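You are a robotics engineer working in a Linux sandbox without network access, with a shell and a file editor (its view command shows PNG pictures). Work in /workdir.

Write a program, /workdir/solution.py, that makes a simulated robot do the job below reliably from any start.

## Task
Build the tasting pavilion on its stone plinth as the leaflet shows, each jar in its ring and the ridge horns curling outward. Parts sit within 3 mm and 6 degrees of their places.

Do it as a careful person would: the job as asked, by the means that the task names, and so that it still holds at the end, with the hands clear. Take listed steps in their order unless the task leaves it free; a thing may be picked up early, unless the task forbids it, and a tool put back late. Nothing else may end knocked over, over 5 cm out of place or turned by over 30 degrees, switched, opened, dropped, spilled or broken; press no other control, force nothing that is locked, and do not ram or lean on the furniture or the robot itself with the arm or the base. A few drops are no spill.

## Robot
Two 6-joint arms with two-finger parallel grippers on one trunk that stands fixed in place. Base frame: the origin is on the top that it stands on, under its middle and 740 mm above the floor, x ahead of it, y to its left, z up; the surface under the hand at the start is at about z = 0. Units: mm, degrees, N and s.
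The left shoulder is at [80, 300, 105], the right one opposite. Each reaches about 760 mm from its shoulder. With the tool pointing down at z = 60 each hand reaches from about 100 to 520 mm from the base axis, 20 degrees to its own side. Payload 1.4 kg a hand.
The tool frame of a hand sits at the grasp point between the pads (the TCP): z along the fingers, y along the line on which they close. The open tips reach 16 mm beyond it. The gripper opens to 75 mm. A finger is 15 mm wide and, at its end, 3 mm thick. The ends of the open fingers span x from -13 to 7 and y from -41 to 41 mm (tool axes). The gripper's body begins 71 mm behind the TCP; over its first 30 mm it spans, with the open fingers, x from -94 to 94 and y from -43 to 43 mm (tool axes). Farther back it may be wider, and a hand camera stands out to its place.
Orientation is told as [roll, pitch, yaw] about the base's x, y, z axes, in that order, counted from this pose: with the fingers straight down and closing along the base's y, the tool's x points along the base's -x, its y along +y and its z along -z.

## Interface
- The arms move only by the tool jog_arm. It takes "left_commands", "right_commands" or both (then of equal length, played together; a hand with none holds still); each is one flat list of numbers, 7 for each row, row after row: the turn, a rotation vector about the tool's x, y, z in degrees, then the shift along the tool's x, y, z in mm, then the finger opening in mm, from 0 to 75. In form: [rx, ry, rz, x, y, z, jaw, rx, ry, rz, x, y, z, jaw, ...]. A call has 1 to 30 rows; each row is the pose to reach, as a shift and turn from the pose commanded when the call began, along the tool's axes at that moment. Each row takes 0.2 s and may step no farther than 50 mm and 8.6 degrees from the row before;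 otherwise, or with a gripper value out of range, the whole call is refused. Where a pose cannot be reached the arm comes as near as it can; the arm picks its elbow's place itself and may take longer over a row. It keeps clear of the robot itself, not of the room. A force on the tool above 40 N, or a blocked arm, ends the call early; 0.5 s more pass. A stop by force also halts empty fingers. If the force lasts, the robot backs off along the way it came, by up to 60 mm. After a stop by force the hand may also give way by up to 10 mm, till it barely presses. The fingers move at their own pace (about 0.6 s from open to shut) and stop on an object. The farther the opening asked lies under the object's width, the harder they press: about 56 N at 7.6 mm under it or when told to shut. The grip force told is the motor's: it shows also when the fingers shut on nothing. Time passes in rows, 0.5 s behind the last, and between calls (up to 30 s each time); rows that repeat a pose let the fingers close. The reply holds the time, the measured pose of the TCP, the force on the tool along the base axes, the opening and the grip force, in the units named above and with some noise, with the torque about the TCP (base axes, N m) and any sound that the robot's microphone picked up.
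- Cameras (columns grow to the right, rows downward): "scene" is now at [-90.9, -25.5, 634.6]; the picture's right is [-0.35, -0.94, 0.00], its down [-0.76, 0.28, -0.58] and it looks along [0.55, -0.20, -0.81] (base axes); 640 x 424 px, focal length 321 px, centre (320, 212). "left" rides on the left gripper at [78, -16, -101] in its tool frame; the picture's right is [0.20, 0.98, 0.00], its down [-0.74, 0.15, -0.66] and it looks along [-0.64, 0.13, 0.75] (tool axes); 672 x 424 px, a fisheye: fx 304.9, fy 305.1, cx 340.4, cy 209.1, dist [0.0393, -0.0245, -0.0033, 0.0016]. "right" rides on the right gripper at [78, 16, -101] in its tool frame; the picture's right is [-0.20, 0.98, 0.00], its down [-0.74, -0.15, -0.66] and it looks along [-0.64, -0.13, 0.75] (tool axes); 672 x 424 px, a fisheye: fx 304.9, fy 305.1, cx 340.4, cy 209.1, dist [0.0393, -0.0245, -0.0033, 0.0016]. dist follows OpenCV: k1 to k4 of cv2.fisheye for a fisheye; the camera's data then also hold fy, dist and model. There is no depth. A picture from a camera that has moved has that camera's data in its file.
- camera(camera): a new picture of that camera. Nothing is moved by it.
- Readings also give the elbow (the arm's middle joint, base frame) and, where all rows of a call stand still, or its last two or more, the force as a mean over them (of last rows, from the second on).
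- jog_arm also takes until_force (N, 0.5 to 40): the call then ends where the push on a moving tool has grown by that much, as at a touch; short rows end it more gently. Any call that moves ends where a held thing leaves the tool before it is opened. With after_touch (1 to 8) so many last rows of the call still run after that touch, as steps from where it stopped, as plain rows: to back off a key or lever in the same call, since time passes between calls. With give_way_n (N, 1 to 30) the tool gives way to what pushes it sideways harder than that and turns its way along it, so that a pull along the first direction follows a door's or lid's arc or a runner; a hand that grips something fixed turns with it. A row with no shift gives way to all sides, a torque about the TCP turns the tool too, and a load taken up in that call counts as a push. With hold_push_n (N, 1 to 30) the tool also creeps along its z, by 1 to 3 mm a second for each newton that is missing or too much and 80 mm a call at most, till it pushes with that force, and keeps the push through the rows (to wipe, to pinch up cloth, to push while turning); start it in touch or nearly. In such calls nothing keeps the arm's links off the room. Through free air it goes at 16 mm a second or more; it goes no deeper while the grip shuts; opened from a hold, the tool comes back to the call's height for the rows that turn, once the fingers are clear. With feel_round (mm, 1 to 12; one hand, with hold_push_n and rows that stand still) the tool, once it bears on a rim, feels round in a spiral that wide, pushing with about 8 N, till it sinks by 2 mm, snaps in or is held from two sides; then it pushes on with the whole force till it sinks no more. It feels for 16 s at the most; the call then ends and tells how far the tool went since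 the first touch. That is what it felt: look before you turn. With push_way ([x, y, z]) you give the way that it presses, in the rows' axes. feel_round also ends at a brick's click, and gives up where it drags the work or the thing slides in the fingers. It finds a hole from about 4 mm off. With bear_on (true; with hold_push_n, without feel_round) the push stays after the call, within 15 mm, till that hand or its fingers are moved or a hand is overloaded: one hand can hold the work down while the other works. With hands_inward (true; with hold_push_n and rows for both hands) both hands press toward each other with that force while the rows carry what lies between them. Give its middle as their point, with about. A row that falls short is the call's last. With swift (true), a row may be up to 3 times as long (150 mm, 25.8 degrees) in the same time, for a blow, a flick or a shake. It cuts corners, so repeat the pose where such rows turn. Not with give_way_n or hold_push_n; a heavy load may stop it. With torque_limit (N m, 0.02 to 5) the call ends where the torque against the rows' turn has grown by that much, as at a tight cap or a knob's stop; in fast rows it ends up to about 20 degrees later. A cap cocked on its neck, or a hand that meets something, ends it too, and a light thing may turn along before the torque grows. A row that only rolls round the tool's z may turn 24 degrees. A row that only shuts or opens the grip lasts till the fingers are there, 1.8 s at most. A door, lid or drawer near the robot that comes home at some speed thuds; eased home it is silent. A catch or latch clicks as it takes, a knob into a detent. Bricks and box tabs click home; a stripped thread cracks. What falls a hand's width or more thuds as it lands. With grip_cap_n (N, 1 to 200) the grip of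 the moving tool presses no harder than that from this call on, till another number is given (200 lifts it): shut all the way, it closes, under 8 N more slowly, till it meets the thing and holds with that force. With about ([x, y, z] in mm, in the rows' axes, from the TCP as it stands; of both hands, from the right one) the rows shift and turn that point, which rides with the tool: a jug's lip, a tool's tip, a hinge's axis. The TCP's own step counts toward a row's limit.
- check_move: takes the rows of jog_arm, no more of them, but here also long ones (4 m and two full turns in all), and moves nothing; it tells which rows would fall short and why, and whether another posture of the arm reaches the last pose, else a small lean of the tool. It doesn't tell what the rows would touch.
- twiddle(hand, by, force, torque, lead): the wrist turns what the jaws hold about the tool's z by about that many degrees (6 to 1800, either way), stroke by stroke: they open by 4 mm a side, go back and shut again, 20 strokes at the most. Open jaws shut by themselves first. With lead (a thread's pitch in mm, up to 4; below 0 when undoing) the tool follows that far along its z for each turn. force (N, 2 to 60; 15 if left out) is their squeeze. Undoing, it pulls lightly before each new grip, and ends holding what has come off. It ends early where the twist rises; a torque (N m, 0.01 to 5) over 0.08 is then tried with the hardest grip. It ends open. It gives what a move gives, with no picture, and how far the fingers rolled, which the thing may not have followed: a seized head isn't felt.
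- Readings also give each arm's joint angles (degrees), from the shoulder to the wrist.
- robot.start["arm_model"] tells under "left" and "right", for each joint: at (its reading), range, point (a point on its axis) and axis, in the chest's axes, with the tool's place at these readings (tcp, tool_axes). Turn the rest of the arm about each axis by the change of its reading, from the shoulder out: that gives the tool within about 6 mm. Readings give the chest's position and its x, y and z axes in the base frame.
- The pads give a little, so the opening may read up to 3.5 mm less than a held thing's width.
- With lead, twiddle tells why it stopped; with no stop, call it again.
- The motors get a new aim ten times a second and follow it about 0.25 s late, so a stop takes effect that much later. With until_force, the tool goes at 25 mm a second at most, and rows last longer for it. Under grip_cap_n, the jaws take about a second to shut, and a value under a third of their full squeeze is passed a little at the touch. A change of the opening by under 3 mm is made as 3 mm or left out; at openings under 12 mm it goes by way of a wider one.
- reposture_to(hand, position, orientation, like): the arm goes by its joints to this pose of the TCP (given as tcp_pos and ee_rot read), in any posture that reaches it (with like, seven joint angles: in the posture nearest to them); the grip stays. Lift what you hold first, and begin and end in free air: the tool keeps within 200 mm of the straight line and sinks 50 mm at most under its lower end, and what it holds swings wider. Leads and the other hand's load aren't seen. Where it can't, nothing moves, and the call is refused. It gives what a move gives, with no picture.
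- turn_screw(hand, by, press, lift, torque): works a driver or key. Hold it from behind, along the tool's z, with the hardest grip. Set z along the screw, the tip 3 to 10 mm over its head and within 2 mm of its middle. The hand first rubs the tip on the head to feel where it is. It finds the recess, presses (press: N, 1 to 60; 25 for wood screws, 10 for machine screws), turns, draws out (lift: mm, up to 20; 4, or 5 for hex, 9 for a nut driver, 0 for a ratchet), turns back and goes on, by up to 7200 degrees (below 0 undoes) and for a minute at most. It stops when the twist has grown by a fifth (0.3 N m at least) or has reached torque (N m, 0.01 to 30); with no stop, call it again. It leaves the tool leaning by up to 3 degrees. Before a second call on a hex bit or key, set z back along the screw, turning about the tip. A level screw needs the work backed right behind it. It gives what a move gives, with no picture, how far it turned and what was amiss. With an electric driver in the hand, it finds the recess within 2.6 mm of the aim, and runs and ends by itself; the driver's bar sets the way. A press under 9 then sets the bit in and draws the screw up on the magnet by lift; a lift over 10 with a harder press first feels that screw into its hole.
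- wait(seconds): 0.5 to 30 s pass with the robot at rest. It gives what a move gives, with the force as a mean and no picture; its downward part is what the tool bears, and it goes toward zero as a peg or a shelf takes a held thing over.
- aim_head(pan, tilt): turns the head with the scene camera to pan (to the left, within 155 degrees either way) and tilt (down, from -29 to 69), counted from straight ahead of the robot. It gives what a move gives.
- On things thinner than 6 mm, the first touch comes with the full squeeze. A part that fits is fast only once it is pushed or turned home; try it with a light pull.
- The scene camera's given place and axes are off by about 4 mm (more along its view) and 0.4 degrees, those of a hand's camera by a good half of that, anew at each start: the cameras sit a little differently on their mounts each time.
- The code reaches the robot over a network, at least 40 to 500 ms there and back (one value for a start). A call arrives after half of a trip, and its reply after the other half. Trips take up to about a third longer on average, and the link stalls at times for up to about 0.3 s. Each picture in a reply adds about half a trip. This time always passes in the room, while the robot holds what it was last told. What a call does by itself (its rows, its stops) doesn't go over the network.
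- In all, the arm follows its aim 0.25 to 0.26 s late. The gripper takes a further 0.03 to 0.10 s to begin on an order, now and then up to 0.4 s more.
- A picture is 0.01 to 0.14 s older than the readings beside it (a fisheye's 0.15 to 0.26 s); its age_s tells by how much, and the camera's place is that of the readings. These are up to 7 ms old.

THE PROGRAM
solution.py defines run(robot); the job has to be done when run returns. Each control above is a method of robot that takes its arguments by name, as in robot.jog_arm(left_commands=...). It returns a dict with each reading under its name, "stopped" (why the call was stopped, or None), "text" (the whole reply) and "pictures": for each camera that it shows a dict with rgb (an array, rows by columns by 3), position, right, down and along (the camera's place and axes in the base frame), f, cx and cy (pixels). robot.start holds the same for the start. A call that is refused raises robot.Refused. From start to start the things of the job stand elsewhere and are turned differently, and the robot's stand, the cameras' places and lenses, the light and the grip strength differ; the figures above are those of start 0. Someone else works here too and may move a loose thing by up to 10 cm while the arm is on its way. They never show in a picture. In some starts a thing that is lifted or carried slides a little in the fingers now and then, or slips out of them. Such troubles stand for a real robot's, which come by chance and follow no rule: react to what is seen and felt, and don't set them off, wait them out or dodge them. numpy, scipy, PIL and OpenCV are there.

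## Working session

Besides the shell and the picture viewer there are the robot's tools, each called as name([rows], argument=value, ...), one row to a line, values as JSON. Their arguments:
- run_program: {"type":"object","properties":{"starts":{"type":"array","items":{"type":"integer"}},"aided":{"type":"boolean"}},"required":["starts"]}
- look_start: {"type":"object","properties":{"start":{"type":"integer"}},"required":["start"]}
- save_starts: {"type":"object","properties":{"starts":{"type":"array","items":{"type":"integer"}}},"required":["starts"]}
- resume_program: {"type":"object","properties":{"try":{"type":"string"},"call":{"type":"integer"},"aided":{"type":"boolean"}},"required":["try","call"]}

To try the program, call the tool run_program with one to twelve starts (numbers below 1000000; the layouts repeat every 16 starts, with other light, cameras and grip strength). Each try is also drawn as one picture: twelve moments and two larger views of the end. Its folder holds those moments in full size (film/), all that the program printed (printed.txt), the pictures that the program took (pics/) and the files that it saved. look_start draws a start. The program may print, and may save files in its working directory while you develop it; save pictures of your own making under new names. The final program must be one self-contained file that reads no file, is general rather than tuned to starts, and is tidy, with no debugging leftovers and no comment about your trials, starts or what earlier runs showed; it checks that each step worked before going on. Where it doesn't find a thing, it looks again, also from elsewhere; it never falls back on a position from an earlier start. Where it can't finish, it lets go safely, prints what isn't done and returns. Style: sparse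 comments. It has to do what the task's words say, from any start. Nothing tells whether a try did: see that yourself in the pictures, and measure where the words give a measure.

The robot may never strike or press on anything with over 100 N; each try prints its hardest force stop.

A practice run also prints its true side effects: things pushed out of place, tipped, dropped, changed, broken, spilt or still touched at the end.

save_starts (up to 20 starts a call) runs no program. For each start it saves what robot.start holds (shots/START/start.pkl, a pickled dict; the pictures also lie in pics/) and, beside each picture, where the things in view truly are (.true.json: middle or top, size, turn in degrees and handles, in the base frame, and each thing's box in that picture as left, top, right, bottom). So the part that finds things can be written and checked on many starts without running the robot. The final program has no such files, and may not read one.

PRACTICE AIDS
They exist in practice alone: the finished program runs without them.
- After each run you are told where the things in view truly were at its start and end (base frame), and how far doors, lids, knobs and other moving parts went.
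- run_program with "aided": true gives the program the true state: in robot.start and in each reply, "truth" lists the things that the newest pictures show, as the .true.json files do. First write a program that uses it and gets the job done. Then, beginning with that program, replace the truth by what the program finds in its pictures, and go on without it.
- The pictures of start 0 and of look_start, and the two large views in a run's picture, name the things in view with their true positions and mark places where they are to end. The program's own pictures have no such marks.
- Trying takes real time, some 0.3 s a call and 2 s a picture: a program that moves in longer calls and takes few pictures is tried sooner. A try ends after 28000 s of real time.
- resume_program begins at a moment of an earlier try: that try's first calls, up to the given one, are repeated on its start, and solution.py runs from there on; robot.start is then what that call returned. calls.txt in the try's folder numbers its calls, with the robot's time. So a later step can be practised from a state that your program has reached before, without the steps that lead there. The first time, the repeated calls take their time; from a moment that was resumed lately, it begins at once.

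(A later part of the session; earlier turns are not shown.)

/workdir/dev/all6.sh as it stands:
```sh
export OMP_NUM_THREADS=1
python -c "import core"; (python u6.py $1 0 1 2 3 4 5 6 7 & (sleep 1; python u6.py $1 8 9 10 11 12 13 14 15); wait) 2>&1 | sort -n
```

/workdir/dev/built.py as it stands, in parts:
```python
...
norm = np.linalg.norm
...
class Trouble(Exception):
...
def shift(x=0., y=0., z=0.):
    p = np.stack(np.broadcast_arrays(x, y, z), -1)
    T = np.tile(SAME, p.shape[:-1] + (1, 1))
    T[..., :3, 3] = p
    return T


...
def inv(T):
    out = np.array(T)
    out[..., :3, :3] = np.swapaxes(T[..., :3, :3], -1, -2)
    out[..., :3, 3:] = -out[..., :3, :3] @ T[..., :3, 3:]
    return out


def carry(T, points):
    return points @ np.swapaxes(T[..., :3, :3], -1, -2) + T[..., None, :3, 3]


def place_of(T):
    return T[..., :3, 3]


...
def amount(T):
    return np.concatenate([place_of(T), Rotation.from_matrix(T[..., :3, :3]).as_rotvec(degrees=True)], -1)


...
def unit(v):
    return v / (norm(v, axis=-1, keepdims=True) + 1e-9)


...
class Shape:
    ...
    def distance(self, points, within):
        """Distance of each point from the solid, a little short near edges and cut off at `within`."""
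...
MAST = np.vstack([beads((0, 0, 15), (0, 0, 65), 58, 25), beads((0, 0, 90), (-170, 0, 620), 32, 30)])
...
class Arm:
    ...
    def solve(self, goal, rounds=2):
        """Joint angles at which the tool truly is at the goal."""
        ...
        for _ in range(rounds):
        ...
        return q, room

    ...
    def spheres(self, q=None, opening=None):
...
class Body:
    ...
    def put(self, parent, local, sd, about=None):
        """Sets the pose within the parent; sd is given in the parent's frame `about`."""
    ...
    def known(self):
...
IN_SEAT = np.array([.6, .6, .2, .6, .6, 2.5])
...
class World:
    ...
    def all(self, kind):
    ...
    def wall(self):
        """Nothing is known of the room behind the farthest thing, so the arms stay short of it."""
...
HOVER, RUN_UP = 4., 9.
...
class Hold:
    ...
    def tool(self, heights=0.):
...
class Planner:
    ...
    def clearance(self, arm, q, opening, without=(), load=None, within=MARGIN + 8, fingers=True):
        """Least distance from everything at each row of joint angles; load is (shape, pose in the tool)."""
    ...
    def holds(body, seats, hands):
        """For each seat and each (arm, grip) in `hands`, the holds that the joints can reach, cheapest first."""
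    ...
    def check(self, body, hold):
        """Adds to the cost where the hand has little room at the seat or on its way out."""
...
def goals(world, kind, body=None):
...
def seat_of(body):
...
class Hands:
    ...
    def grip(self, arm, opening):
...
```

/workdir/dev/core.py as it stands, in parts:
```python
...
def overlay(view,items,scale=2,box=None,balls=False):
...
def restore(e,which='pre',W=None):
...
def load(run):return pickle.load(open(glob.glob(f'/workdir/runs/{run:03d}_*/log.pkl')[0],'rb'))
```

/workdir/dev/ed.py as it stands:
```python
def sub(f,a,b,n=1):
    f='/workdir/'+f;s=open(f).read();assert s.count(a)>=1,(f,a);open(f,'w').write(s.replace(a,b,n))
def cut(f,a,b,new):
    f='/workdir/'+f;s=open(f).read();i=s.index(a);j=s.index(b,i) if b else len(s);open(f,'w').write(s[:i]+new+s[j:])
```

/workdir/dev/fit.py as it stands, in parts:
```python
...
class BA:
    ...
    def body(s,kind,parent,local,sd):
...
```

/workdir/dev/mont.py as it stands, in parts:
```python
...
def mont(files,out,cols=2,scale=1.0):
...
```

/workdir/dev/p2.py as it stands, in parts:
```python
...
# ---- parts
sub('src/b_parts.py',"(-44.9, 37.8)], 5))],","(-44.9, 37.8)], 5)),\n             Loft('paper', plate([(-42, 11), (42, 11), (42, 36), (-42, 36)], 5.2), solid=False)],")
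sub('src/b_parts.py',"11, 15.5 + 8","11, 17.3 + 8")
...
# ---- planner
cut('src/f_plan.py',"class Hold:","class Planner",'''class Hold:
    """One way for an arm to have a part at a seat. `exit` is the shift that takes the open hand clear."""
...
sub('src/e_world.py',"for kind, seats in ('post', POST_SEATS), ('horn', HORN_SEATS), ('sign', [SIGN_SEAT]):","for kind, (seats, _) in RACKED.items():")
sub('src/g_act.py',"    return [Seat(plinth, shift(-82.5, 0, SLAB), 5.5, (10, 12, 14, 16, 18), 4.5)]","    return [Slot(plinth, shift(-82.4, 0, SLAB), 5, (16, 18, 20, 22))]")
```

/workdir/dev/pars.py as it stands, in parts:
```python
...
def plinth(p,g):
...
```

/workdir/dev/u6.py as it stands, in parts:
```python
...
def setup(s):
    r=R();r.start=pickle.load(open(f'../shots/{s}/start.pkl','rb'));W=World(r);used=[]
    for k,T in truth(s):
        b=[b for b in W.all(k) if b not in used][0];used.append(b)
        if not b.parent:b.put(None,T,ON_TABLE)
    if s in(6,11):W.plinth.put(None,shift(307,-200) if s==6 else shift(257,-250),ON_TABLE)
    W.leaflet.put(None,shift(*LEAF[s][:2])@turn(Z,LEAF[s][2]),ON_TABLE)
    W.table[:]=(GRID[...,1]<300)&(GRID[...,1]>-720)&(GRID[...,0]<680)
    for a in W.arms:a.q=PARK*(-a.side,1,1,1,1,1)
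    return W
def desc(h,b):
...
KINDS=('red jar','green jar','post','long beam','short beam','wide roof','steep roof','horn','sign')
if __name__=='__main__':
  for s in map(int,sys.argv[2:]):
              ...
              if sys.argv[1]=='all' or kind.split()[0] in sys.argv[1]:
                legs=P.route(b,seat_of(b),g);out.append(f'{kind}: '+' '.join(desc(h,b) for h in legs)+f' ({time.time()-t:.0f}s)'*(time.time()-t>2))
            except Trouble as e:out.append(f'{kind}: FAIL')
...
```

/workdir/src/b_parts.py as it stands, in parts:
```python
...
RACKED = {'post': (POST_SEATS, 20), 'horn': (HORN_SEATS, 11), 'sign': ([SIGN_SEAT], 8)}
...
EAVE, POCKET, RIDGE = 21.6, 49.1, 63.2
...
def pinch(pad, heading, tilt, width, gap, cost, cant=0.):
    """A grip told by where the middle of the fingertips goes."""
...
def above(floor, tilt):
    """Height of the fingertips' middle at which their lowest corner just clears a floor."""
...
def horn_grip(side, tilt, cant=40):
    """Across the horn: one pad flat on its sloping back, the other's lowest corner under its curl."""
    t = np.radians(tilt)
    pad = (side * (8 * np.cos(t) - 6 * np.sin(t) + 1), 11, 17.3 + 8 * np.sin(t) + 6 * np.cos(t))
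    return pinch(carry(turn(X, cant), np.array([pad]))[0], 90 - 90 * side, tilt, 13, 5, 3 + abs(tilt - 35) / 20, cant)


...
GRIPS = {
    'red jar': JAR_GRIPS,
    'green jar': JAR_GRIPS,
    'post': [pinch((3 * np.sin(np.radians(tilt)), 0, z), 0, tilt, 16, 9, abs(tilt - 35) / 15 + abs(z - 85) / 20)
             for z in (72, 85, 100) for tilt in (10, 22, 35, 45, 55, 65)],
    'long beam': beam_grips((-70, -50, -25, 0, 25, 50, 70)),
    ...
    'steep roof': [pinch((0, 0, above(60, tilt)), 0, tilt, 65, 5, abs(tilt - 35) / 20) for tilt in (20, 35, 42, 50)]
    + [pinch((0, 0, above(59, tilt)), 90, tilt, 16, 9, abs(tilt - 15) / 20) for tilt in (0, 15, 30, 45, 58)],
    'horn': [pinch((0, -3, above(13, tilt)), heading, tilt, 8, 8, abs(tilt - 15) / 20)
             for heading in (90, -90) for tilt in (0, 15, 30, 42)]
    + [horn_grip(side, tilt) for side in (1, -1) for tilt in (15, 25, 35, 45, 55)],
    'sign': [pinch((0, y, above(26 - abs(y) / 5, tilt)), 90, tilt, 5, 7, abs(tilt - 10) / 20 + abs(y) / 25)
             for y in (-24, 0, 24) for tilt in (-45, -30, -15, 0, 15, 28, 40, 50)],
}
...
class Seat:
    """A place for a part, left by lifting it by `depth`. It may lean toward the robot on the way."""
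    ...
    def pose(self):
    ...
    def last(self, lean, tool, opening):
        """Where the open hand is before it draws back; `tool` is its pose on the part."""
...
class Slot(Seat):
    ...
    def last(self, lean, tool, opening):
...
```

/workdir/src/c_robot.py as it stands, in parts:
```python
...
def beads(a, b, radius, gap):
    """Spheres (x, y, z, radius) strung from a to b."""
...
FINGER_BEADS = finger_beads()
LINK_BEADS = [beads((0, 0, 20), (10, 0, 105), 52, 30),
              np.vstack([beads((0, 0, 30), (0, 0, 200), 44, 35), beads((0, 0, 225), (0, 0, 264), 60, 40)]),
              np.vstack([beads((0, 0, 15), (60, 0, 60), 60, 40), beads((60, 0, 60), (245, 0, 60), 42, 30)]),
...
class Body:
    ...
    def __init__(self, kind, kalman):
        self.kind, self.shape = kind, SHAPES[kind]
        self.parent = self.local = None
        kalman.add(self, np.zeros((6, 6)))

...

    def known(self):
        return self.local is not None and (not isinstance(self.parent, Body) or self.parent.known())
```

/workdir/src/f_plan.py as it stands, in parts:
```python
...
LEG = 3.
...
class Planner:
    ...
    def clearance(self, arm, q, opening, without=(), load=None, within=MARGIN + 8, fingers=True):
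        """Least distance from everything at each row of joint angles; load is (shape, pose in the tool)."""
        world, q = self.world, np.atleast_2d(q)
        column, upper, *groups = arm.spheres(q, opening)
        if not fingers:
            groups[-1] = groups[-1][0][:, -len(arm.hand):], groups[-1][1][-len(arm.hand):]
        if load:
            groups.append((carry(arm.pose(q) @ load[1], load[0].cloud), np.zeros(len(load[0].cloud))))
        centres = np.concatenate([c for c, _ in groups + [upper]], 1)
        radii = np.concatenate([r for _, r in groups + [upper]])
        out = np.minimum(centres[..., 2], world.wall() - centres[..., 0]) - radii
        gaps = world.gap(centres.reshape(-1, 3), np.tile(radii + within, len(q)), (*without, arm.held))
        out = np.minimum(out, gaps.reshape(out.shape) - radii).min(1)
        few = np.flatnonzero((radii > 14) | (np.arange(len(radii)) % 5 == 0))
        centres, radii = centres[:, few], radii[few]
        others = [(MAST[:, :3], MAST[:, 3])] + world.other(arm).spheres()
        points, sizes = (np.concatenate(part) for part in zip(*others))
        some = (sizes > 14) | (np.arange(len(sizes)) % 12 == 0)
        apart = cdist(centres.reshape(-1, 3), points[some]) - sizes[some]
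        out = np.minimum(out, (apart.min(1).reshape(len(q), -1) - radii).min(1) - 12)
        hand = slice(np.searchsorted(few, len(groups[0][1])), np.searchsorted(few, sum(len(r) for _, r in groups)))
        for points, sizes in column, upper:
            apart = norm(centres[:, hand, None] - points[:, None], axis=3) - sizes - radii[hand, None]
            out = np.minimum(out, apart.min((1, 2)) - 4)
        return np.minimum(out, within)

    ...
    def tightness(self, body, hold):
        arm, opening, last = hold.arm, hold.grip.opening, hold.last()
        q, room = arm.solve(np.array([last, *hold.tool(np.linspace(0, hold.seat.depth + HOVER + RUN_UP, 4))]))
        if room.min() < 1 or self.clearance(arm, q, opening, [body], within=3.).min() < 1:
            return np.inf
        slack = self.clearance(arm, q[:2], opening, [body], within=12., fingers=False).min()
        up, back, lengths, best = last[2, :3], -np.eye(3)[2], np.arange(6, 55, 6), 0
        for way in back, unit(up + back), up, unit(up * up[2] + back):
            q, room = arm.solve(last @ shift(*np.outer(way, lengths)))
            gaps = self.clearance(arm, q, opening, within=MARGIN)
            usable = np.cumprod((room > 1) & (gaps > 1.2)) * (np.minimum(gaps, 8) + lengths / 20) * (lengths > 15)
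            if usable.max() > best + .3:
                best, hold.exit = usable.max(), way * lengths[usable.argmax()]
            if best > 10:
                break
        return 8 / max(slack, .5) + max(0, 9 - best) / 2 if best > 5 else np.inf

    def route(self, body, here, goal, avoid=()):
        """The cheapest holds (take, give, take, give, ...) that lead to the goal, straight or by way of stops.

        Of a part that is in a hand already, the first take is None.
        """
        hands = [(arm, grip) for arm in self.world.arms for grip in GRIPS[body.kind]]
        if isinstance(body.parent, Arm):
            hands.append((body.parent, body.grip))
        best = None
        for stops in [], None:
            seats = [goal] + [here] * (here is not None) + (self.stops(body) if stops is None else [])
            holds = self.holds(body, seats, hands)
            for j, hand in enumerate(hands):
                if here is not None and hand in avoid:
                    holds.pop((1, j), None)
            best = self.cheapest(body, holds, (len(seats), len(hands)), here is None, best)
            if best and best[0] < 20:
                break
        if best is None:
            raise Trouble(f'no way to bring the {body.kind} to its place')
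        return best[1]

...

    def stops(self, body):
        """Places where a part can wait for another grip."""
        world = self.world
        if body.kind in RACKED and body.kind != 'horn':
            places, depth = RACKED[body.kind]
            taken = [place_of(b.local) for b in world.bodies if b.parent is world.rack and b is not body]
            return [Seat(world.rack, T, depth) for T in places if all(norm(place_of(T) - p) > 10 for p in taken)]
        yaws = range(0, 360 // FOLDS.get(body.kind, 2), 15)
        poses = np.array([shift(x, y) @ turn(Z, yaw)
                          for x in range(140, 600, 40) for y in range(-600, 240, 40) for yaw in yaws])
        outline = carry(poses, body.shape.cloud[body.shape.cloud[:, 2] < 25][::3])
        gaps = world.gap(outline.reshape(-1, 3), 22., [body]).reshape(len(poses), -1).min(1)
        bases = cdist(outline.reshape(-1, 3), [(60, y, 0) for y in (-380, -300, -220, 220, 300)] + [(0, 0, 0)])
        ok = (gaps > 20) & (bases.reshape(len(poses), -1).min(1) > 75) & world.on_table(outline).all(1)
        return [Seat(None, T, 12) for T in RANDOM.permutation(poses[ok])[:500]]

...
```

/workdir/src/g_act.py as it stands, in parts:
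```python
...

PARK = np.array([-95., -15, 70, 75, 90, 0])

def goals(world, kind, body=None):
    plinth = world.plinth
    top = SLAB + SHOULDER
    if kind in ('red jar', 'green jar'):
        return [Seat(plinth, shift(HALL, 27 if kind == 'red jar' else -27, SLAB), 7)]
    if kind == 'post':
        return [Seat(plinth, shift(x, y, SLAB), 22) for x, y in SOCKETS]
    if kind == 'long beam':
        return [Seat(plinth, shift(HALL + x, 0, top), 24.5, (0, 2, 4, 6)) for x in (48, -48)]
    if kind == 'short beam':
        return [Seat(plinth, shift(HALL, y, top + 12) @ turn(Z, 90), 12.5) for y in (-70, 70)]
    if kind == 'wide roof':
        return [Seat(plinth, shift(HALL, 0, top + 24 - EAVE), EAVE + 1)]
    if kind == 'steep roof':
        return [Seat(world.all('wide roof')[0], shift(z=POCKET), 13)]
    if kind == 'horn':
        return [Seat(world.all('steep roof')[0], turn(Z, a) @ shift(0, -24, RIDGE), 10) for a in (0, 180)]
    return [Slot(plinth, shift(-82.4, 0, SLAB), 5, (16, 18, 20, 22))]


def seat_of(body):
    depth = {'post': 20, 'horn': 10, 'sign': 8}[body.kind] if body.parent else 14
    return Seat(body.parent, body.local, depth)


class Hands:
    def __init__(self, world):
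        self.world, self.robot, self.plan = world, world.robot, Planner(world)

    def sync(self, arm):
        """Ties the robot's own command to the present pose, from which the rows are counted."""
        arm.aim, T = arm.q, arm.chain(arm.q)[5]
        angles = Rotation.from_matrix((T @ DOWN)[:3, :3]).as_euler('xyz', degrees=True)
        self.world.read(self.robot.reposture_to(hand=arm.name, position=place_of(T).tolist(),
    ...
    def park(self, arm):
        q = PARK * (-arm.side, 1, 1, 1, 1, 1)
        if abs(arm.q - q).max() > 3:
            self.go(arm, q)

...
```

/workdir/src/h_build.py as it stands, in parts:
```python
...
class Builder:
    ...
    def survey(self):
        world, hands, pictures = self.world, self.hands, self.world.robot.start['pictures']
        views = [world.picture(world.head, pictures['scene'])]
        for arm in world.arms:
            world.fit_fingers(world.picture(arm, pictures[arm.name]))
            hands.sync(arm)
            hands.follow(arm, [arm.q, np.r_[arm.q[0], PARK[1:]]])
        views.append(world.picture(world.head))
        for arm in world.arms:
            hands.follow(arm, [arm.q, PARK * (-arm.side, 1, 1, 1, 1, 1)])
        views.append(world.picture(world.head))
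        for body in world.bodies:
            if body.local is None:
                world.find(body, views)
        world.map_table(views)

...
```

```bash
cd /workdir/dev; cat > g5.py <<'E'
from u6 import *
def culprit(P,arm,q,opening,body):
    W=P.world;out=[]
    names=['col','upper','fore','wrist','neck','hand']
    for nm,(c,r) in zip(names,arm.spheres(q,opening)):
        if nm=='col':continue
        for b in W.bodies:
            if b is not body and b.known():
                d=b.shape.distance(carry(inv(b.pose()),c),r+20)-r;out.append((d.min(),nm+('F' if r[d.argmin()]==0 else '')+'-'+b.kind.replace(' ','')))
        out.append(((c[:,2]-r).min(),nm+'-table'));out.append(((W.wall()-c[:,0]-r).min(),nm+'-wall'))
        out.append(((cdist(c,MAST[:,:3])-MAST[:,3]-r[:,None]).min()-12,nm+'-mast'))
    d,n=min(out);c=P.clearance(arm,q,opening,[body])[0]
    return f'{c:.1f}({n if d<c+1 else "self"})'
def why(P,body,h):
    saved=body.parent,body.local;body.parent,body.local=None,h.seat.pose()
    arm=h.arm;tools=np.array([h.last(),*h.tool(np.linspace(0,h.seat.depth+HOVER+RUN_UP,4))]);q,room=arm.solve(tools)
    c=P.clearance(arm,q,h.grip.opening,[body],within=10.);i=c.argmin();s=culprit(P,arm,q[i],h.grip.opening,body)
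    body.parent,body.local=saved;P.check(body,h)
    return f'{desc(h,body)} room{room.min():.0f}@{room.argmin()} {s}@{i}'
def upto(s,last):
    W=setup(s);P=Planner(W)
    for kind in KINDS:
        if kind==last:break
        for b,g in zip(W.all(kind),goals(W,kind)):b.put(g.parent,g.local,IN_SEAT)
    return W,P
if __name__=='__main__':
  kind=sys.argv[1].replace('_',' ')
  for s in map(int,sys.argv[2:]):
    W,P=upto(s,kind);b=W.all(kind)[0]
    print(s,place_of(W.plinth.pose()),amount(b.pose()))
    for name,seat in [('here',seat_of(b))]+[('goal',g) for g in goals(W,kind)]:
        H=P.holds(b,[seat],[(a,g) for a in W.arms for g in GRIPS[kind]])
        print(' ',name,'; '.join(why(P,b,h) for hs in H.values() for h in hs if h.lean in(0,20))[:2500])
E
python g5.py horn 3 11; python g5.py steep_roof 15;  python g5.py sign 3
```

```text
3 [ 257. -300.    0.] [ 189.1  -110.06   10.      0.      0.     18.  ]
  here r0:inf room27@4 -24.5(hand-wideroof)@2; r1:inf room33@4 -26.1(hand-shortbeam)@4; r2:inf room36@0 -19.4(hand-longbeam)@4; r3:inf room30@4 -19.9(hand-wideroof)@1; r8:inf room25@0 -39.7(neck-wideroof)@2; r9:inf room16@0 -39.9(hand-wideroof)@3; r10:inf room8@0 -33.2(hand-wideroof)@4; r11:inf room2@0 -18.2(hand-wideroof)@4; l4:inf room4@4 -17.3(wrist-steeproof)@0; l5:inf room32@4 -7.4(hand-wideroof)@4; l6:2 room56@4 4.0(handF-rack)@0; l7:inf room56@0 -10.5(hand-sign)@0
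  goal r12:inf room6@4 3.0(handF-steeproof)@0
  goal r17:inf room6@4 3.0(handF-steeproof)@0
11 [ 257. -250.    0.] [200.76 -17.11  10.     0.     0.    -1.  ]
  here r0:3 room23@4 4.0(handF-rack)@0; r1:inf room39@4 -15.8(hand-wideroof)@4; r2:inf room45@0 -0.8(hand-wideroof)@4; r3:5 room34@0 3.7(hand-wideroof)@4; r8:inf room25@0 -26.6(hand-wideroof)@0; r9:inf room20@0 -25.1(hand-wideroof)@2; r10:inf room16@0 -17.3(hand-mast)@0; r11:inf room14@0 -35.3(hand-mast)@0; r12:inf room14@0 -43.6(hand-mast)@4; l4:3 room20@4 4.0(handF-rack)@0; l5:1 room37@4 4.0(handF-rack)@0; l6:2 room53@0 4.0(handF-rack)@0; l7:inf room41@0 -10.5(hand-sign)@0
  goal r11:7 room8@4 2.9(handF-steeproof)@0; r12:6 room18@3 3.0(handF-steeproof)@0
  goal l16:inf room5@4 -20.6(self)@3; l17:inf room14@4 -31.4(self)@4
15 [ 307. -200.    0.] [ 517. -209.    0.    0.    0.  -89.]
  here r5:inf room16@4 -23.6(hand-wideroof)@0; r6:inf room44@4 -23.3(hand-longbeam)@2; r7:inf room61@0 -16.7(hand-wideroof)@4; r8:inf room51@0 -16.2(hand-wideroof)@4
  goal r1:3 room7@4 24.0(fore-greenjar)@0; r2:2 room15@4 24.0(fore-greenjar)@0; r3:2 room24@4 24.0(fore-greenjar)@0
3 [ 257. -300.    0.] [136.8   41.19  10.     0.     0.    18.  ]
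  here r2:6 room5@4 15.4(handF-rack)@0; r3:3 room21@4 15.4(handF-rack)@0; r4:3 room36@4 15.4(handF-rack)@0; r5:3 room49@4 15.4(handF-rack)@0; r6:4 room43@1 15.4(handF-rack)@0; r7:5 room34@0 10.9(hand-rack)@0; r11:2 room18@4 20.2(fore-greenjar)@0; r12:2 room34@4 20.2(fore-greenjar)@0; r13:2 room48@4 20.2(fore-greenjar)@0; r14:3 room46@0 20.2(fore-greenjar)@0; r15:4 room37@1 15.7(hand-rack)@0; r19:3 room16@4 15.4(handF-rack)@0; r20:3 room34@4 15.4(handF-rack)@0; r21:3 room50@4 15.4(handF-rack)@0; r22:4 room48@1 15.4(handF-rack)@0; r23:5 room40@0 10.9(hand-rack)@0; l2:4 room11@4 15.4(handF-rack)@0; l3:3 room25@4 15.4(handF-rack)@0; l4:2 room38@4 15.4(handF-rack)@0; l5:3 room34@0 15.4(handF-rack)@0; l6:4 room23@0 14.2(self)@0; l7:5 room14@0 13.4(self)@0; l10:3 room8@4 20.2(fore-greenjar)@0; l11:2 room23@4 20.2(fore-greenjar)@0; l12:1 room38@4 20.2(fore-greenjar)@0; l13:2 room39@0 20.2(fore-greenjar)@0; l14:3 room28@0 20.2(fore-greenjar)@0; l15:3 room18@0 20.2(fore-greenjar)@0; l18:5 room6@4 14.1(wrist-wideroof)@0; l19:3 room23@4 15.4(handF-rack)@0; l20:2 room39@4 15.4(handF-rack)@0; l21:3 room43@0 15.4(handF-rack)@0; l22:4 room30@0 15.4(handF-rack)@0; l23:4 room20@0 15.4(handF-rack)@0
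  goal r0:infl20 room8@4 -41.5(self)@0; r0:infl20 room8@4 -21.9(self)@0; r1:infl20 room8@4 -27.6(self)@0; r1:infl20 room8@4 -25.6(self)@2; r2:infl20 room8@4 -26.5(self)@1; r2:infl20 room8@4 -26.5(self)@1; r3:infl20 room10@4 -32.5(self)@0; r3:infl20 room10@4 -32.5(self)@0; r8:infl20 room6@4 -48.2(self)@0; r8:infl20 room6@4 -26.5(self)@0; r9:infl20 room7@4 -15.4(self)@2; r9:infl20 room7@4 -38.5(self)@0; r10:infl20 room8@4 -24.5(self)@1; r10:infl20 room8@4 -24.5(self)@1; r11:infl20 room10@4 -28.0(self)@1; r11:infl20 room10@4 -28.0(self)@1; r12:infl20 room6@4 -28.0(self)@0; r12:infl20 room6@4 -28.0(self)@0; r16:infl20 room7@4 -26.1(self)@0; r16:infl20 room7@4 -41.9(self)@0; r17:infl20 room10@4 -42.6(self)@0; r17:infl20 room10@4 -17.8(self)@0; r18:infl20 room12@4 -27.7(self)@0; r18:infl20 room12@4 -12.5(self)@1; r19:infl20 room14@4 -24.0(self)@1; r19:infl20 room14@4 -24.0(self)@1; r20:infl20 room11@0 -30.4(self)@1; r20:infl20 room11@0 -30.4(self)@1; l6:infl20 room39@4 -48.9(self)@0; l7:infl20 room55@0 -27.0(self)@4; l14:infl20 room25@4 -58.2(self)@0; l15:infl20 room47@4 -41.3(self)@4; l22:infl20 room8@4 -58.0(self)@0; l23:infl20 room37@4 -45.1(self)@0
```

```bash
cd /workdir/dev; cat > g9.py <<'E'
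from g5 import *
W,P=upto(15,'steep roof');b=W.all('steep roof')[0];R=W.arms[0]
H=P.holds(b,[seat_of(b)],[(R,GRIPS['steep roof'][4]),(R,GRIPS['steep roof'][5])])
for hs in H.values():
  for h in hs:
    print(h.tool());q=R.solve(h.tool())[0];c,r=R.spheres(q,34)[-1];w=W.all('wide roof')[0];d=w.shape.distance(carry(inv(w.pose()),c),r+20)-r;print(c[d.argmin()],r[d.argmin()],d.min(),w.pose())
L=load(10);o=[]
for i in (2,3,4,24,26,30):
    W,v=restore(L[i],'post');o.append(overlay(v,[],2,balls=True)[:, 400:] if i>4 else overlay(v,[],2,balls=True)[:,400:])
mont(o,'../v/a.png',3,.72)
E
python g9.py
```

```text
[[  -0.97   -0.02    0.26  513.  ]
 [  -0.02    1.      0.   -209.07]
 [  -0.26    0.     -0.97   78.27]
 [   0.      0.      0.      1.  ]]
[ 400.23 -195.04  162.  ] 21.0 -23.573248146099424 [[   1.     0.     0.   319.5]
 [   0.     1.     0.  -200. ]
 [   0.     0.     1.   137.4]
 [   0.     0.     0.     1. ]]
```

View /workdir/v/a.png

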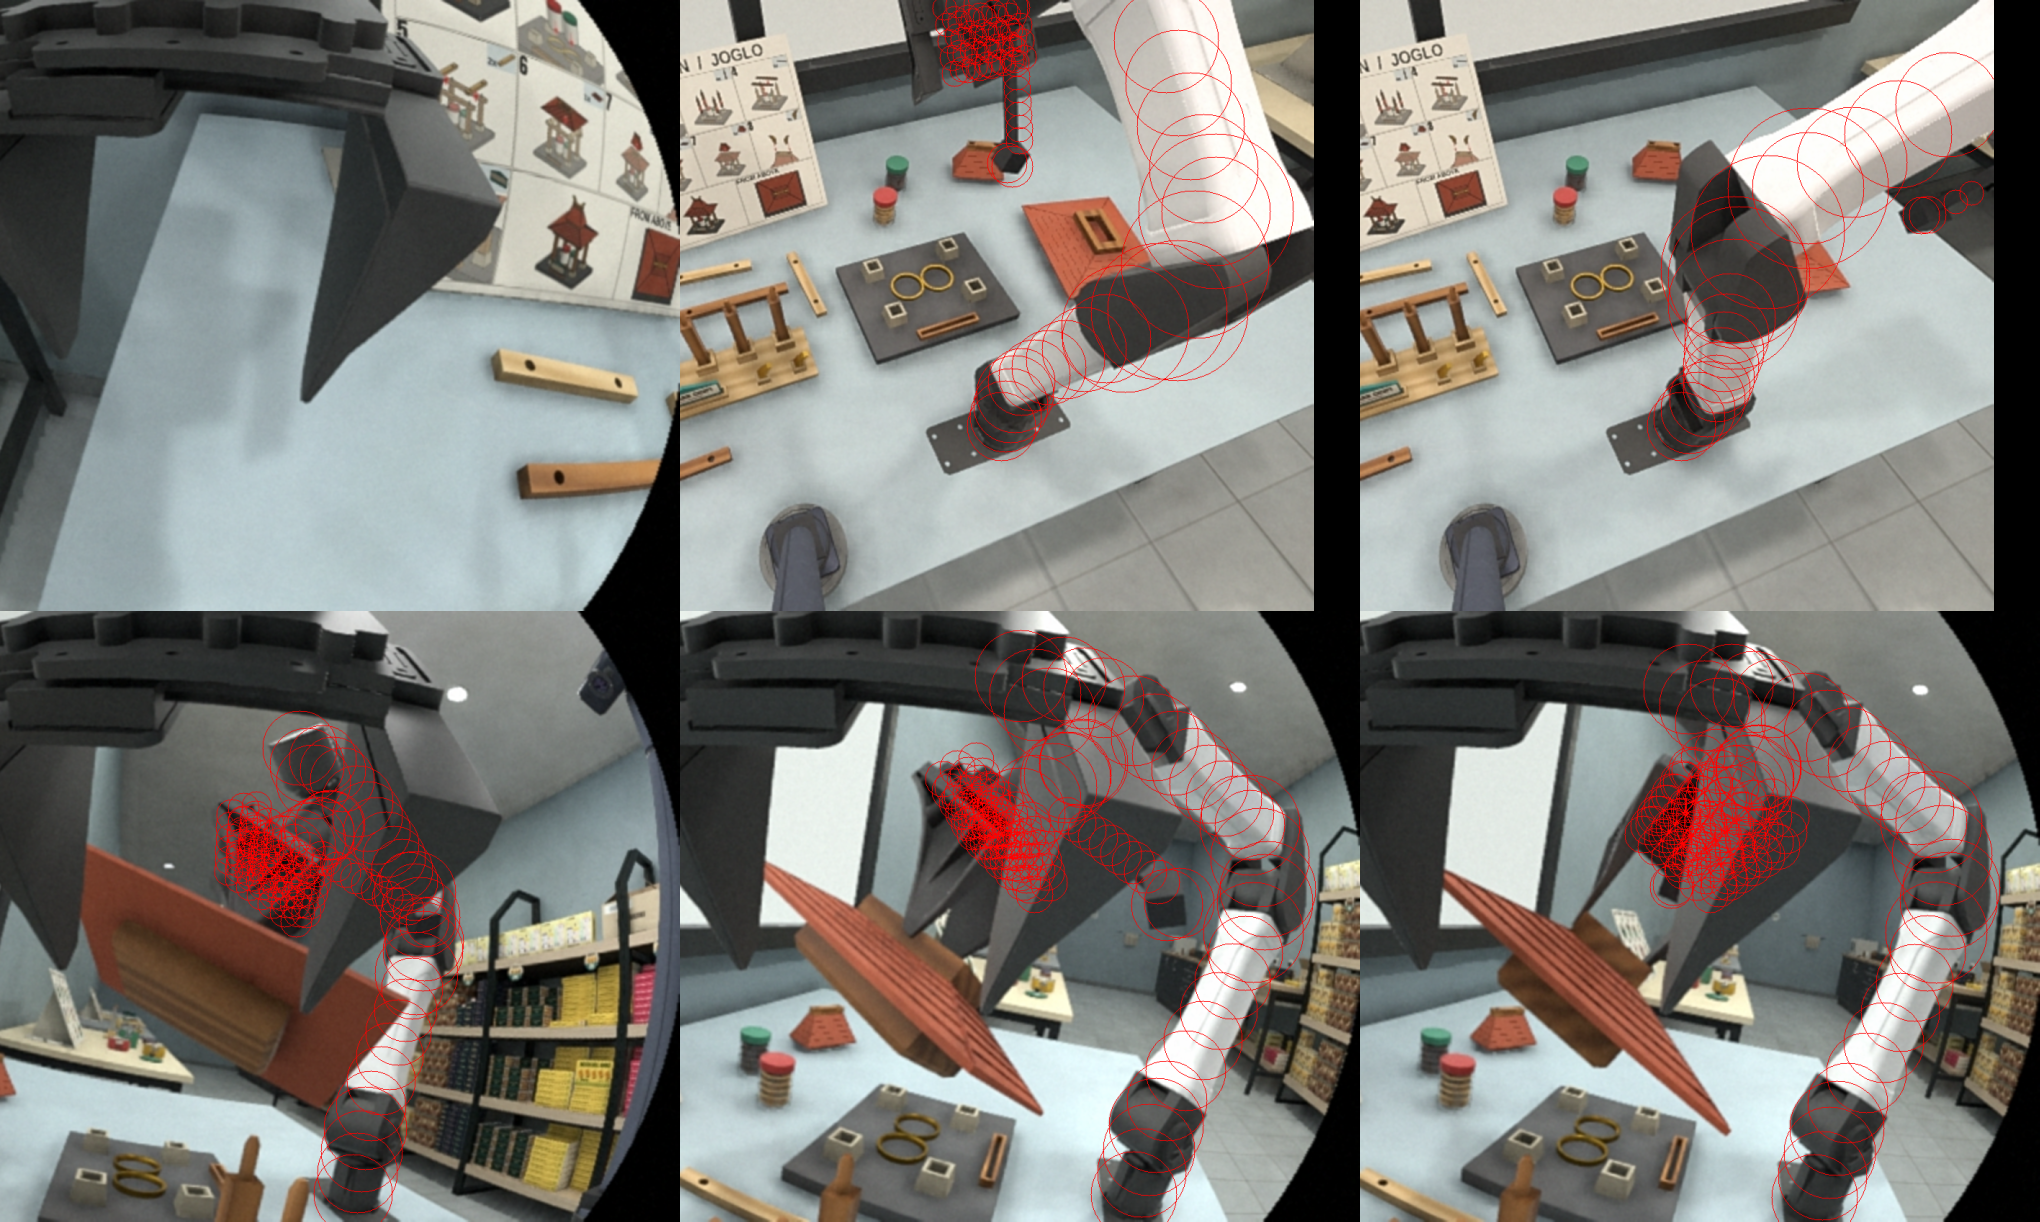

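```bash
cd /workdir/dev; cat > p3.py <<'E'
from ed import *
sub('src/c_robot.py',"LINK_BEADS = [beads((0, 0, 20), (10, 0, 105), 52, 30),\n              np.vstack([beads((0, 0, 30), (0, 0, 200), 44, 35),","LINK_BEADS = [beads((0, 0, 20), (18, 0, 105), (40, 50), 25),\n              np.vstack([beads((0, 0, 40), (0, 0, 200), 38, 25),")
sub('src/f_plan.py',"- radii).min(1) - 12)","- radii).min(1) - 6)")
sub('src/f_plan.py',"apart.min((1, 2)) - 4)","apart.min((1, 2)))")
sub('src/f_plan.py',"        for way in back, unit(up + back), up, unit(up * up[2] + back):","        for way in unit(np.array([back, up + back, up, up * up[2] + back, (-1, 0, -1), (-1, 0, -.3)])):")
sub('src/g_act.py',"PARK = np.array([-95., -15, 70, 75, 90, 0])","PARKS = {'right': np.array([-110., 5, 50, 75, 90, 0]), 'left': np.array([95., -15, 70, 75, 90, 0])}")
sub('src/g_act.py',"q = PARK * (-arm.side, 1, 1, 1, 1, 1)","q = PARKS[arm.name]")
sub('src/h_build.py',"PARK[1:]","PARKS[arm.name][1:]")
sub('src/h_build.py',"PARK * (-arm.side, 1, 1, 1, 1, 1)","PARKS[arm.name]")
sub('dev/u6.py',"PARK*(-a.side,1,1,1,1,1)","PARKS[a.name]")
sub('src/b_parts.py',"    + [pinch((0, 0, above(59, tilt)), 90, tilt, 16, 9, abs(tilt - 15) / 20) for tilt in (0, 15, 30, 45, 58)],","    + [pinch((0, y, above(59, tilt)), 90, tilt, 16, 9, abs(tilt - 15) / 20 + abs(y) / 8)\n       for y in (0, 20) for tilt in (-15, 0, 7, 15, 30, 45, 58)],")
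sub('src/b_parts.py',"for tilt in (15, 25, 35, 45, 55)],","for tilt in (25, 35, 45, 55, 62)],")
sub('src/b_parts.py',"tilt, 13, 5, 3 +","tilt, 13, 6, 3 +")
sub('src/b_parts.py',"11, 17.3 + 8","11, 18 + 8")
sub('src/b_parts.py',"for y in (-24, 0, 24) for tilt in (-45, -30, -15, 0, 15, 28, 40, 50)","for y in (-30, 0, 30) for tilt in (-45, -30, -15, 0, 15, 28, 40, 50)")
E
python p3.py; bash all6.sh steep,horn,sign; python g5.py sign 3 0 | grep goal
```

```text
0 1 steep roof: r2:1 r2:1; horn: r11:8 r11:6; horn: r1:1 r1:1 r15:4 r15:6; sign: r12:1 r12:5l22
1 1 steep roof: r1:0 r1:2; horn: l6:1 l6:1 r10:5 r10:5; horn: l5:0 l5:1 l16:6 l16:7; sign: r12:1 r12:4l22
2 2 steep roof: r2:2 r2:2; horn: l6:2 l6:2 r9:5 r9:5; horn: l5:1 l5:1 l14:4 l14:5; sign: r12:1 r12:4l22
3 8 steep roof: r2:1 r2:1; horn: l6:1 l6:1 r11:5 r11:7; horn: FAIL; sign: l7:4 l7:7l22
4 2 steep roof: r1:2 r1:2; horn: r10:8 r10:5; horn: l5:1 l5:1 l16:5 l16:7; sign: r12:1 r12:4l22
5 5 steep roof: r7:2 r7:2 r2:1 r2:2 (3s); horn: r1:1 r1:1 r9:4 r9:5; horn: l5:1 l5:2 l14:4 l14:5; sign: r12:1 r12:4l22
6 1 steep roof: r2:1 r2:2; horn: l6:1 l6:2 r9:4 r9:5; horn: l5:0 l5:1 l14:5 l14:5; sign: r12:1 r12:4l22
7 1 steep roof: r1:1 r1:1; horn: r10:5 r10:6; horn: r1:1 r1:1 r15:4 r15:6; sign: r12:1 r12:5l22
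8 9 steep roof: r8:3 r8:2 r2:1 r2:2 (8s); horn: r1:1 r1:1 r9:4 r9:5; horn: l5:1 l5:1 l14:4 l14:5; sign: r12:2 r12:4l22
9 2 steep roof: r2:2 r2:2; horn: r1:1 r1:1 r9:4 r9:5; horn: l5:1 l5:1 l14:5 l14:4; sign: l13:2 l13:5l22
10 6 steep roof: r8:3 r8:2 r2:1 r2:2 (6s); horn: r11:6 r11:5; horn: l5:1 l5:2 l14:4 l14:4; sign: l12:2 l12:4l22
11 4 steep roof: r7:2 r7:2 r2:1 r2:2 (3s); horn: l5:1 l5:1 r10:5 r10:6; horn: l5:1 l5:2 l15:5 l15:7; sign: l14:3 l14:6l22
12 1 steep roof: r2:1 r2:2; horn: r1:1 r1:1 r9:4 r9:5; horn: l5:1 l5:1 l14:5 l14:5; sign: r12:1 r12:4l22
13 1 steep roof: r3:2 r3:1; horn: r10:6 r10:6; horn: r1:1 r1:1 r15:5 r15:6; sign: r12:1 r12:5l22
14 1 steep roof: r2:2 r2:2; horn: l5:1 l5:1 r9:4 r9:5; horn: l5:1 l5:1 l14:5 l14:4; sign: l13:2 l13:5l22
15 1 steep roof: FAIL; horn: r10:5 r10:5; horn: l5:1 l5:1 l14:5 l14:5; sign: l12:2 l12:5l22
  goal r0:infl20 room9@4 -31.9(self)@0; r0:infl20 room9@4 -22.1(self)@4; r1:infl20 room8@4 -24.3(self)@2; r1:infl20 room8@4 -24.3(self)@2; r2:infl20 room8@4 -21.3(self)@1; r2:infl20 room8@4 -21.3(self)@1; r3:infl20 room11@4 -36.3(self)@0; r3:infl20 room11@4 -36.3(self)@0; r8:infl20 room6@4 -43.6(self)@0; r8:infl20 room6@4 -15.8(self)@0; r9:infl20 room7@4 -16.1(self)@1; r9:infl20 room7@4 -30.1(self)@0; r10:infl20 room8@4 -23.5(self)@1; r10:infl20 room8@4 -23.5(self)@1; r11:infl20 room10@4 -25.8(self)@1; r11:infl20 room10@4 -25.8(self)@1; r12:infl20 room6@4 -29.0(self)@0; r12:infl20 room6@4 -29.0(self)@0; r16:infl20 room7@4 -33.3(self)@0; r16:infl20 room7@4 -14.3(self)@0; r17:infl20 room10@4 -35.0(self)@0; r17:infl20 room10@4 -8.4(self)@0; r18:infl20 room13@4 -22.1(self)@0; r18:infl20 room13@4 -9.6(self)@1; r19:infl20 room15@4 -21.8(self)@1; r19:infl20 room15@4 -21.8(self)@1; r20:infl20 room12@0 -30.4(self)@1; r20:infl20 room12@0 -30.4(self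)@1; r21:infl20 room-5@0 -31.8(self)@2; r21:infl20 room-5@0 -31.8(self)@2; l5:infl20 room7@4 -24.5(self)@0; l6:infl20 room42@4 -5.8(self)@0; l7:infl20 room55@0 0.7(hand-wideroof)@4; l14:infl20 room25@4 -17.6(self)@0; l15:infl20 room47@4 -10.1(self)@0; l23:infl20 room34@4 -23.3(self)@0
  goal r0:infl20 room17@4 -5.4(hand-post)@0; r0:infl20 room17@4 -5.4(hand-post)@0; r1:infl20 room21@4 -15.0(wrist-wideroof)@1; r1:infl20 room21@4 -15.0(wrist-wideroof)@1; r2:infl20 room19@0 0.5(hand-wideroof)@2; r2:infl20 room19@0 0.5(hand-wideroof)@2; r3:infl20 room18@0 0.7(hand-wideroof)@2; r3:infl20 room18@0 0.7(hand-wideroof)@2; r4:infl20 room4@0 0.5(hand-wideroof)@2; r4:infl20 room4@0 0.5(hand-wideroof)@2; r8:infl20 room12@4 0.1(self)@0; r8:infl20 room12@4 0.4(hand-wideroof)@4; r9:infl20 room17@4 0.5(hand-wideroof)@2; r9:infl20 room17@4 0.5(hand-wideroof)@2; r10:infl20 room21@4 0.5(hand-wideroof)@4; r10:infl20 room21@4 0.5(hand-wideroof)@4; r11:infl20 room20@0 0.7(hand-wideroof)@1; r11:infl20 room20@0 0.7(hand-wideroof)@1; r12:infl20 room20@4 0.5(hand-wideroof)@1; r12:infl20 room20@4 0.5(hand-wideroof)@1; r16:infl20 room11@4 0.7(self)@0; r16:infl20 room11@4 1.8(hand-wideroof)@4; r17:infl20 room18@4 0.4(hand-wideroof)@1; r17:infl20 room18@4 0.4(hand-wideroof)@1; r18:infl20 room23@4 0.5(hand-wideroof)@2; r18:infl20 room23@4 0.5(hand-wideroof)@2; r19:infl20 room21@0 0.7(hand-wideroof)@2; r19:infl20 room21@0 0.7(hand-wideroof)@2; r20:infl20 room19@0 0.5(hand-wideroof)@2; r20:infl20 room19@0 0.5(hand-wideroof)@2; r21:infl20 room17@0 0.8(hand-wideroof)@3; r21:infl20 room17@0 0.8(hand-wideroof)@3; l6:infl20 room39@4 0.5(hand-wideroof)@1; l7:infl20 room56@4 0.7(hand-wideroof)@4; l14:infl20 room22@4 1.0(hand-wideroof)@2; l15:infl20 room44@4 0.7(hand-wideroof)@3; l23:infl20 room31@4 0.7(hand-wideroof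)@4
```

```bash
cd /workdir/dev; python -c "
from ed import *
sub('src/g_act.py','(16, 18, 20, 22)','(21, 23)')"; python g5.py steep_roof 15; cat > g9.py <<'E'
from g5 import *
W,P=upto(3,'horn');a,b=W.all('horn');G=goals(W,'horn');a.put(G[0].parent,G[0].local,IN_SEAT)
for seat in seat_of(b),G[1]:
    H=P.holds(b,[seat],[(a,g) for a in W.arms for g in GRIPS['horn']])
    print('; '.join(why(P,b,h) for hs in H.values() for h in hs))
E
python g9.py
```

```text
15 [ 307. -200.    0.] [ 517. -209.    0.    0.    0.  -89.]
  here r7:inf room16@4 -23.6(hand-wideroof)@0; r8:inf room44@4 -23.3(hand-longbeam)@2; r9:inf room61@0 -16.7(hand-wideroof)@4; r10:inf room51@0 -16.2(hand-wideroof)@4; r14:inf room10@4 -13.7(hand-wideroof)@0; r15:inf room41@4 -22.3(hand-wideroof)@4; r16:inf room61@4 -10.4(hand-wideroof)@4; r17:inf room55@0 -3.9(hand-wideroof)@4
  goal r1:3 room7@4 24.0(fore-greenjar)@0; r2:2 room15@4 24.0(fore-greenjar)@0; r3:2 room24@4 24.0(fore-greenjar)@0
r0:2 room26@4 4.0(handF-rack)@0; r1:inf room36@4 -14.4(hand-wideroof)@4; r2:inf room40@0 -6.2(hand-longbeam)@4; r3:inf room33@0 -9.2(hand-post)@4; r8:inf room17@0 -25.0(neck-wideroof)@0; r9:inf room10@1 -11.9(hand-wideroof)@4; r10:inf room4@0 -1.2(hand-wideroof)@4; l4:2 room16@4 4.0(handF-rack)@0; l5:1 room37@4 4.0(handF-rack)@0; l6:2 room57@0 4.0(handF-rack)@0; l7:inf room43@0 -6.5(hand-sign)@0
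r16:8 room6@4 4.2(handF-steeproof)@0; r17:8 room6@0 4.3(handF-steeproof)@0
```

```bash
cd /workdir/dev; cat > p4.py <<'E'
from ed import *
sub('src/b_parts.py',"for tilt in (25, 35, 45, 55, 62)],","for tilt in (25, 35, 42, 48, 54, 62)],")
sub('src/g_act.py',"shift(0, -24, RIDGE), 10)","shift(0, -24, RIDGE), 11, (0, 3, 6))")
cut('src/f_plan.py',"    def route(self","    def stops(self",'''    def route(self, body, goals, avoid=()):
        """The cheapest holds (take, give, take, give, ...) that lead to a goal, straight or by way of stops.

        Of a part that is in a hand already, the first take is None.
        """
        hands = [(arm, grip) for arm in self.world.arms for grip in GRIPS[body.kind]]
        if isinstance(body.parent, Arm):
            hands.append((body.parent, body.grip))
        best = None
        for detour in False, True:
            seats = [body.seat()] + goals + (self.stops(body) if detour else [])
            holds = {(k, j): options for (k, j), options in self.holds(body, seats, hands).items()
                     if k or not (hands[j] in avoid or isinstance(body.parent, Arm))}
            ends = np.array([0 if seat in goals else np.inf for seat in seats])
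            best = self.cheapest(body, holds, ends, len(hands), best)
            if best and best[0] < 20:
                break
        if best is None:
            raise Trouble(f'no way to move the {body.kind}')
        return best[1]

    def cheapest(self, body, holds, ends, hands, best):
        """Checks the holds of the cheapest chain from the first seat to an end, until one chain stands."""
        cost, held = np.full((len(ends), hands), np.inf), isinstance(body.parent, Arm)
        for key, options in holds.items():
            cost[key] = options[0].cost
        for _ in range(1500):
            togo = [ends]
            for _ in range(3):
                onward = (cost + togo[-1][:, None]).min(0)
                togo.append(np.minimum(togo[-1], (cost + onward).min(1) + LEG))
            total = onward[-1] + LEG if held else togo[-1][0]
            if total >= (best[0] if best else np.inf):
                break
            keys, seat = [], 0
            for ahead in togo[-2::-1]:
                if ends[seat]:
                    onward = (cost + ahead[:, None]).min(0)
                    hand = hands - 1 if held and not keys else (cost[seat] + onward).argmin()
                    keys += [(seat, hand), ((cost[:, hand] + ahead).argmin(), hand)]
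                    seat = keys[-1][0]
            fresh = [key for key in keys[-1:] + keys if key in holds and holds[key][0].exit is None]
            if not fresh:
                return total, [holds[key][0] if key in holds else None for key in keys]
            options = holds[fresh[0]]
            options[0].cost -= 1
            self.check(body, options[0])
            options.sort(key=lambda hold: hold.cost)
            cost[fresh[0]] = options[0].cost
        return best

''')
sub('src/f_plan.py',"    def stops(self, body):\n        \"\"\"Places where a part can wait for another grip.\"\"\"","    def stops(self, body, away=0.):\n        \"\"\"Places where a part can wait for another grip, at least `away` from the plinth's middle.\"\"\"")
sub('src/f_plan.py',"        return [Seat(None, T, 12)","        ok &= norm(place_of(poses) - place_of(world.plinth.pose()), axis=1) > away\n        return [Seat(None, T, 12)")
sub('src/c_robot.py',"        self.parent = self.local = None\n","        self.parent = self.local = self.grip = None\n        self.depth = RACKED[kind][1] if kind in RACKED else 12\n")
sub('src/c_robot.py',"    def known(self):","""    def seat(self):
        if isinstance(self.parent, Body):
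            return Seat(self.parent, self.local, self.depth)
        return Seat(None, self.pose(), 12)

    def known(self):""")
cut('src/g_act.py',"def seat_of(","class Hands","")
sub('dev/u6.py',"P.route(b,seat_of(b),g)","P.route(b,[g])")
sub('dev/g5.py',"seat_of(b)","b.seat()")
sub('dev/g9.py',"seat_of(b)","b.seat()")
E
python p4.py; bash all6.sh steep,horn,sign; python g9.py
```

```text
0 0 steep roof: r2:0 r2:1; horn: r12:7 r12:5; horn: r1:0 r1:1 r17:5 r17:5; sign: r12:1 r12:3l23
1 1 steep roof: r1:-0 r1:1; horn: l6:1 l6:1 r10:4 r10:5; horn: l5:-0 l5:1 l17:5 l17:7l3; sign: r12:1 r12:2l23
2 1 steep roof: r2:1 r2:1; horn: l6:1 l6:1 r10:4 r10:4; horn: l5:0 l5:1 l15:4 l15:4; sign: r12:1 r12:2l23
3 8 steep roof: r2:0 r2:1; horn: l6:1 l6:1 r12:5 r12:8; horn: FAIL; sign: l7:4 l7:5l23
4 2 steep roof: r1:2 r1:1; horn: r11:7 r11:5; horn: r1:0 r1:1 r17:5 r17:8l3; sign: r12:0 r12:2l23
5 1 steep roof: r7:1 r7:1 r2:0 r2:1; horn: r1:0 r1:0 r9:3 r9:4; horn: l5:0 l5:1 l15:4 l15:4; sign: r12:1 r12:2l23
6 1 steep roof: r2:0 r2:1; horn: l6:1 l6:1 r9:3 r9:4; horn: l5:-0 l5:1 l15:4 l15:4; sign: r12:1 r12:2l23
7 0 steep roof: r1:1 r1:1; horn: r11:5 r11:5; horn: r1:0 r1:1 r17:4 r17:5; sign: r12:1 r12:3l23
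8 1 steep roof: r8:2 r8:2 r2:1 r2:1; horn: r1:0 r1:0 r9:3 r9:4; horn: l5:1 l5:1 l15:4 l15:4; sign: r12:1 r12:2l23
9 1 steep roof: r2:1 r2:2; horn: r1:0 r1:1 r9:3 r9:5; horn: l5:0 l5:1 l15:4 l15:4; sign: l13:2 l13:3l23
10 1 steep roof: r7:3 r7:1 r2:0 r2:2; horn: r12:5 r12:4; horn: l5:0 l5:1 l15:4 l15:4; sign: l12:1 l12:2l23
11 2 steep roof: r7:1 r7:1 r2:0 r2:1; horn: l5:0 l5:0 r11:5 r11:5; horn: l5:0 l5:1 l16:4 l16:6l3; sign: l14:2 l14:3l23
12 1 steep roof: r2:1 r2:1; horn: r1:0 r1:0 r9:3 r9:4; horn: l5:0 l5:1 l15:4 l15:4; sign: r12:0 r12:2l23
13 1 steep roof: r3:2 r3:1; horn: r11:6 r11:5; horn: r1:0 r1:0 r17:5 r17:5; sign: r12:1 r12:3l23
14 1 steep roof: r2:1 r2:2; horn: l5:0 l5:1 r9:3 r9:5; horn: l5:0 l5:1 l15:4 l15:4; sign: l13:2 l13:3l23
15 0 steep roof: r2:9 r2:1; horn: r10:4 r10:4; horn: l5:1 l5:1 l15:4 l15:4; sign: l12:1 l12:2l23
r0:2 room26@4 4.0(handF-rack)@0; r1:inf room36@4 -14.4(hand-wideroof)@4; r2:inf room40@0 -7.2(hand-longbeam)@4; r3:inf room33@0 -9.2(hand-post)@0; r8:inf room17@0 -25.0(neck-wideroof)@0; r9:inf room10@1 -11.9(hand-wideroof)@1; r10:inf room5@0 -2.6(hand-wideroof)@3; r11:inf room2@0 -1.3(hand-wideroof)@4; l4:2 room16@4 4.0(handF-rack)@0; l5:1 room37@4 4.0(handF-rack)@0; l6:2 room57@0 4.0(handF-rack)@0; l7:inf room43@0 -6.5(hand-sign)@0
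r18:9 room4@4 4.2(handF-steeproof)@0; r18:9l3 room5@4 4.2(handF-steeproof)@0; r18:11l6 room3@3 4.2(handF-steeproof)@0; r19:8 room6@0 4.3(handF-steeproof)@0; r19:12l3 room3@4 4.3(handF-steeproof)@0
```

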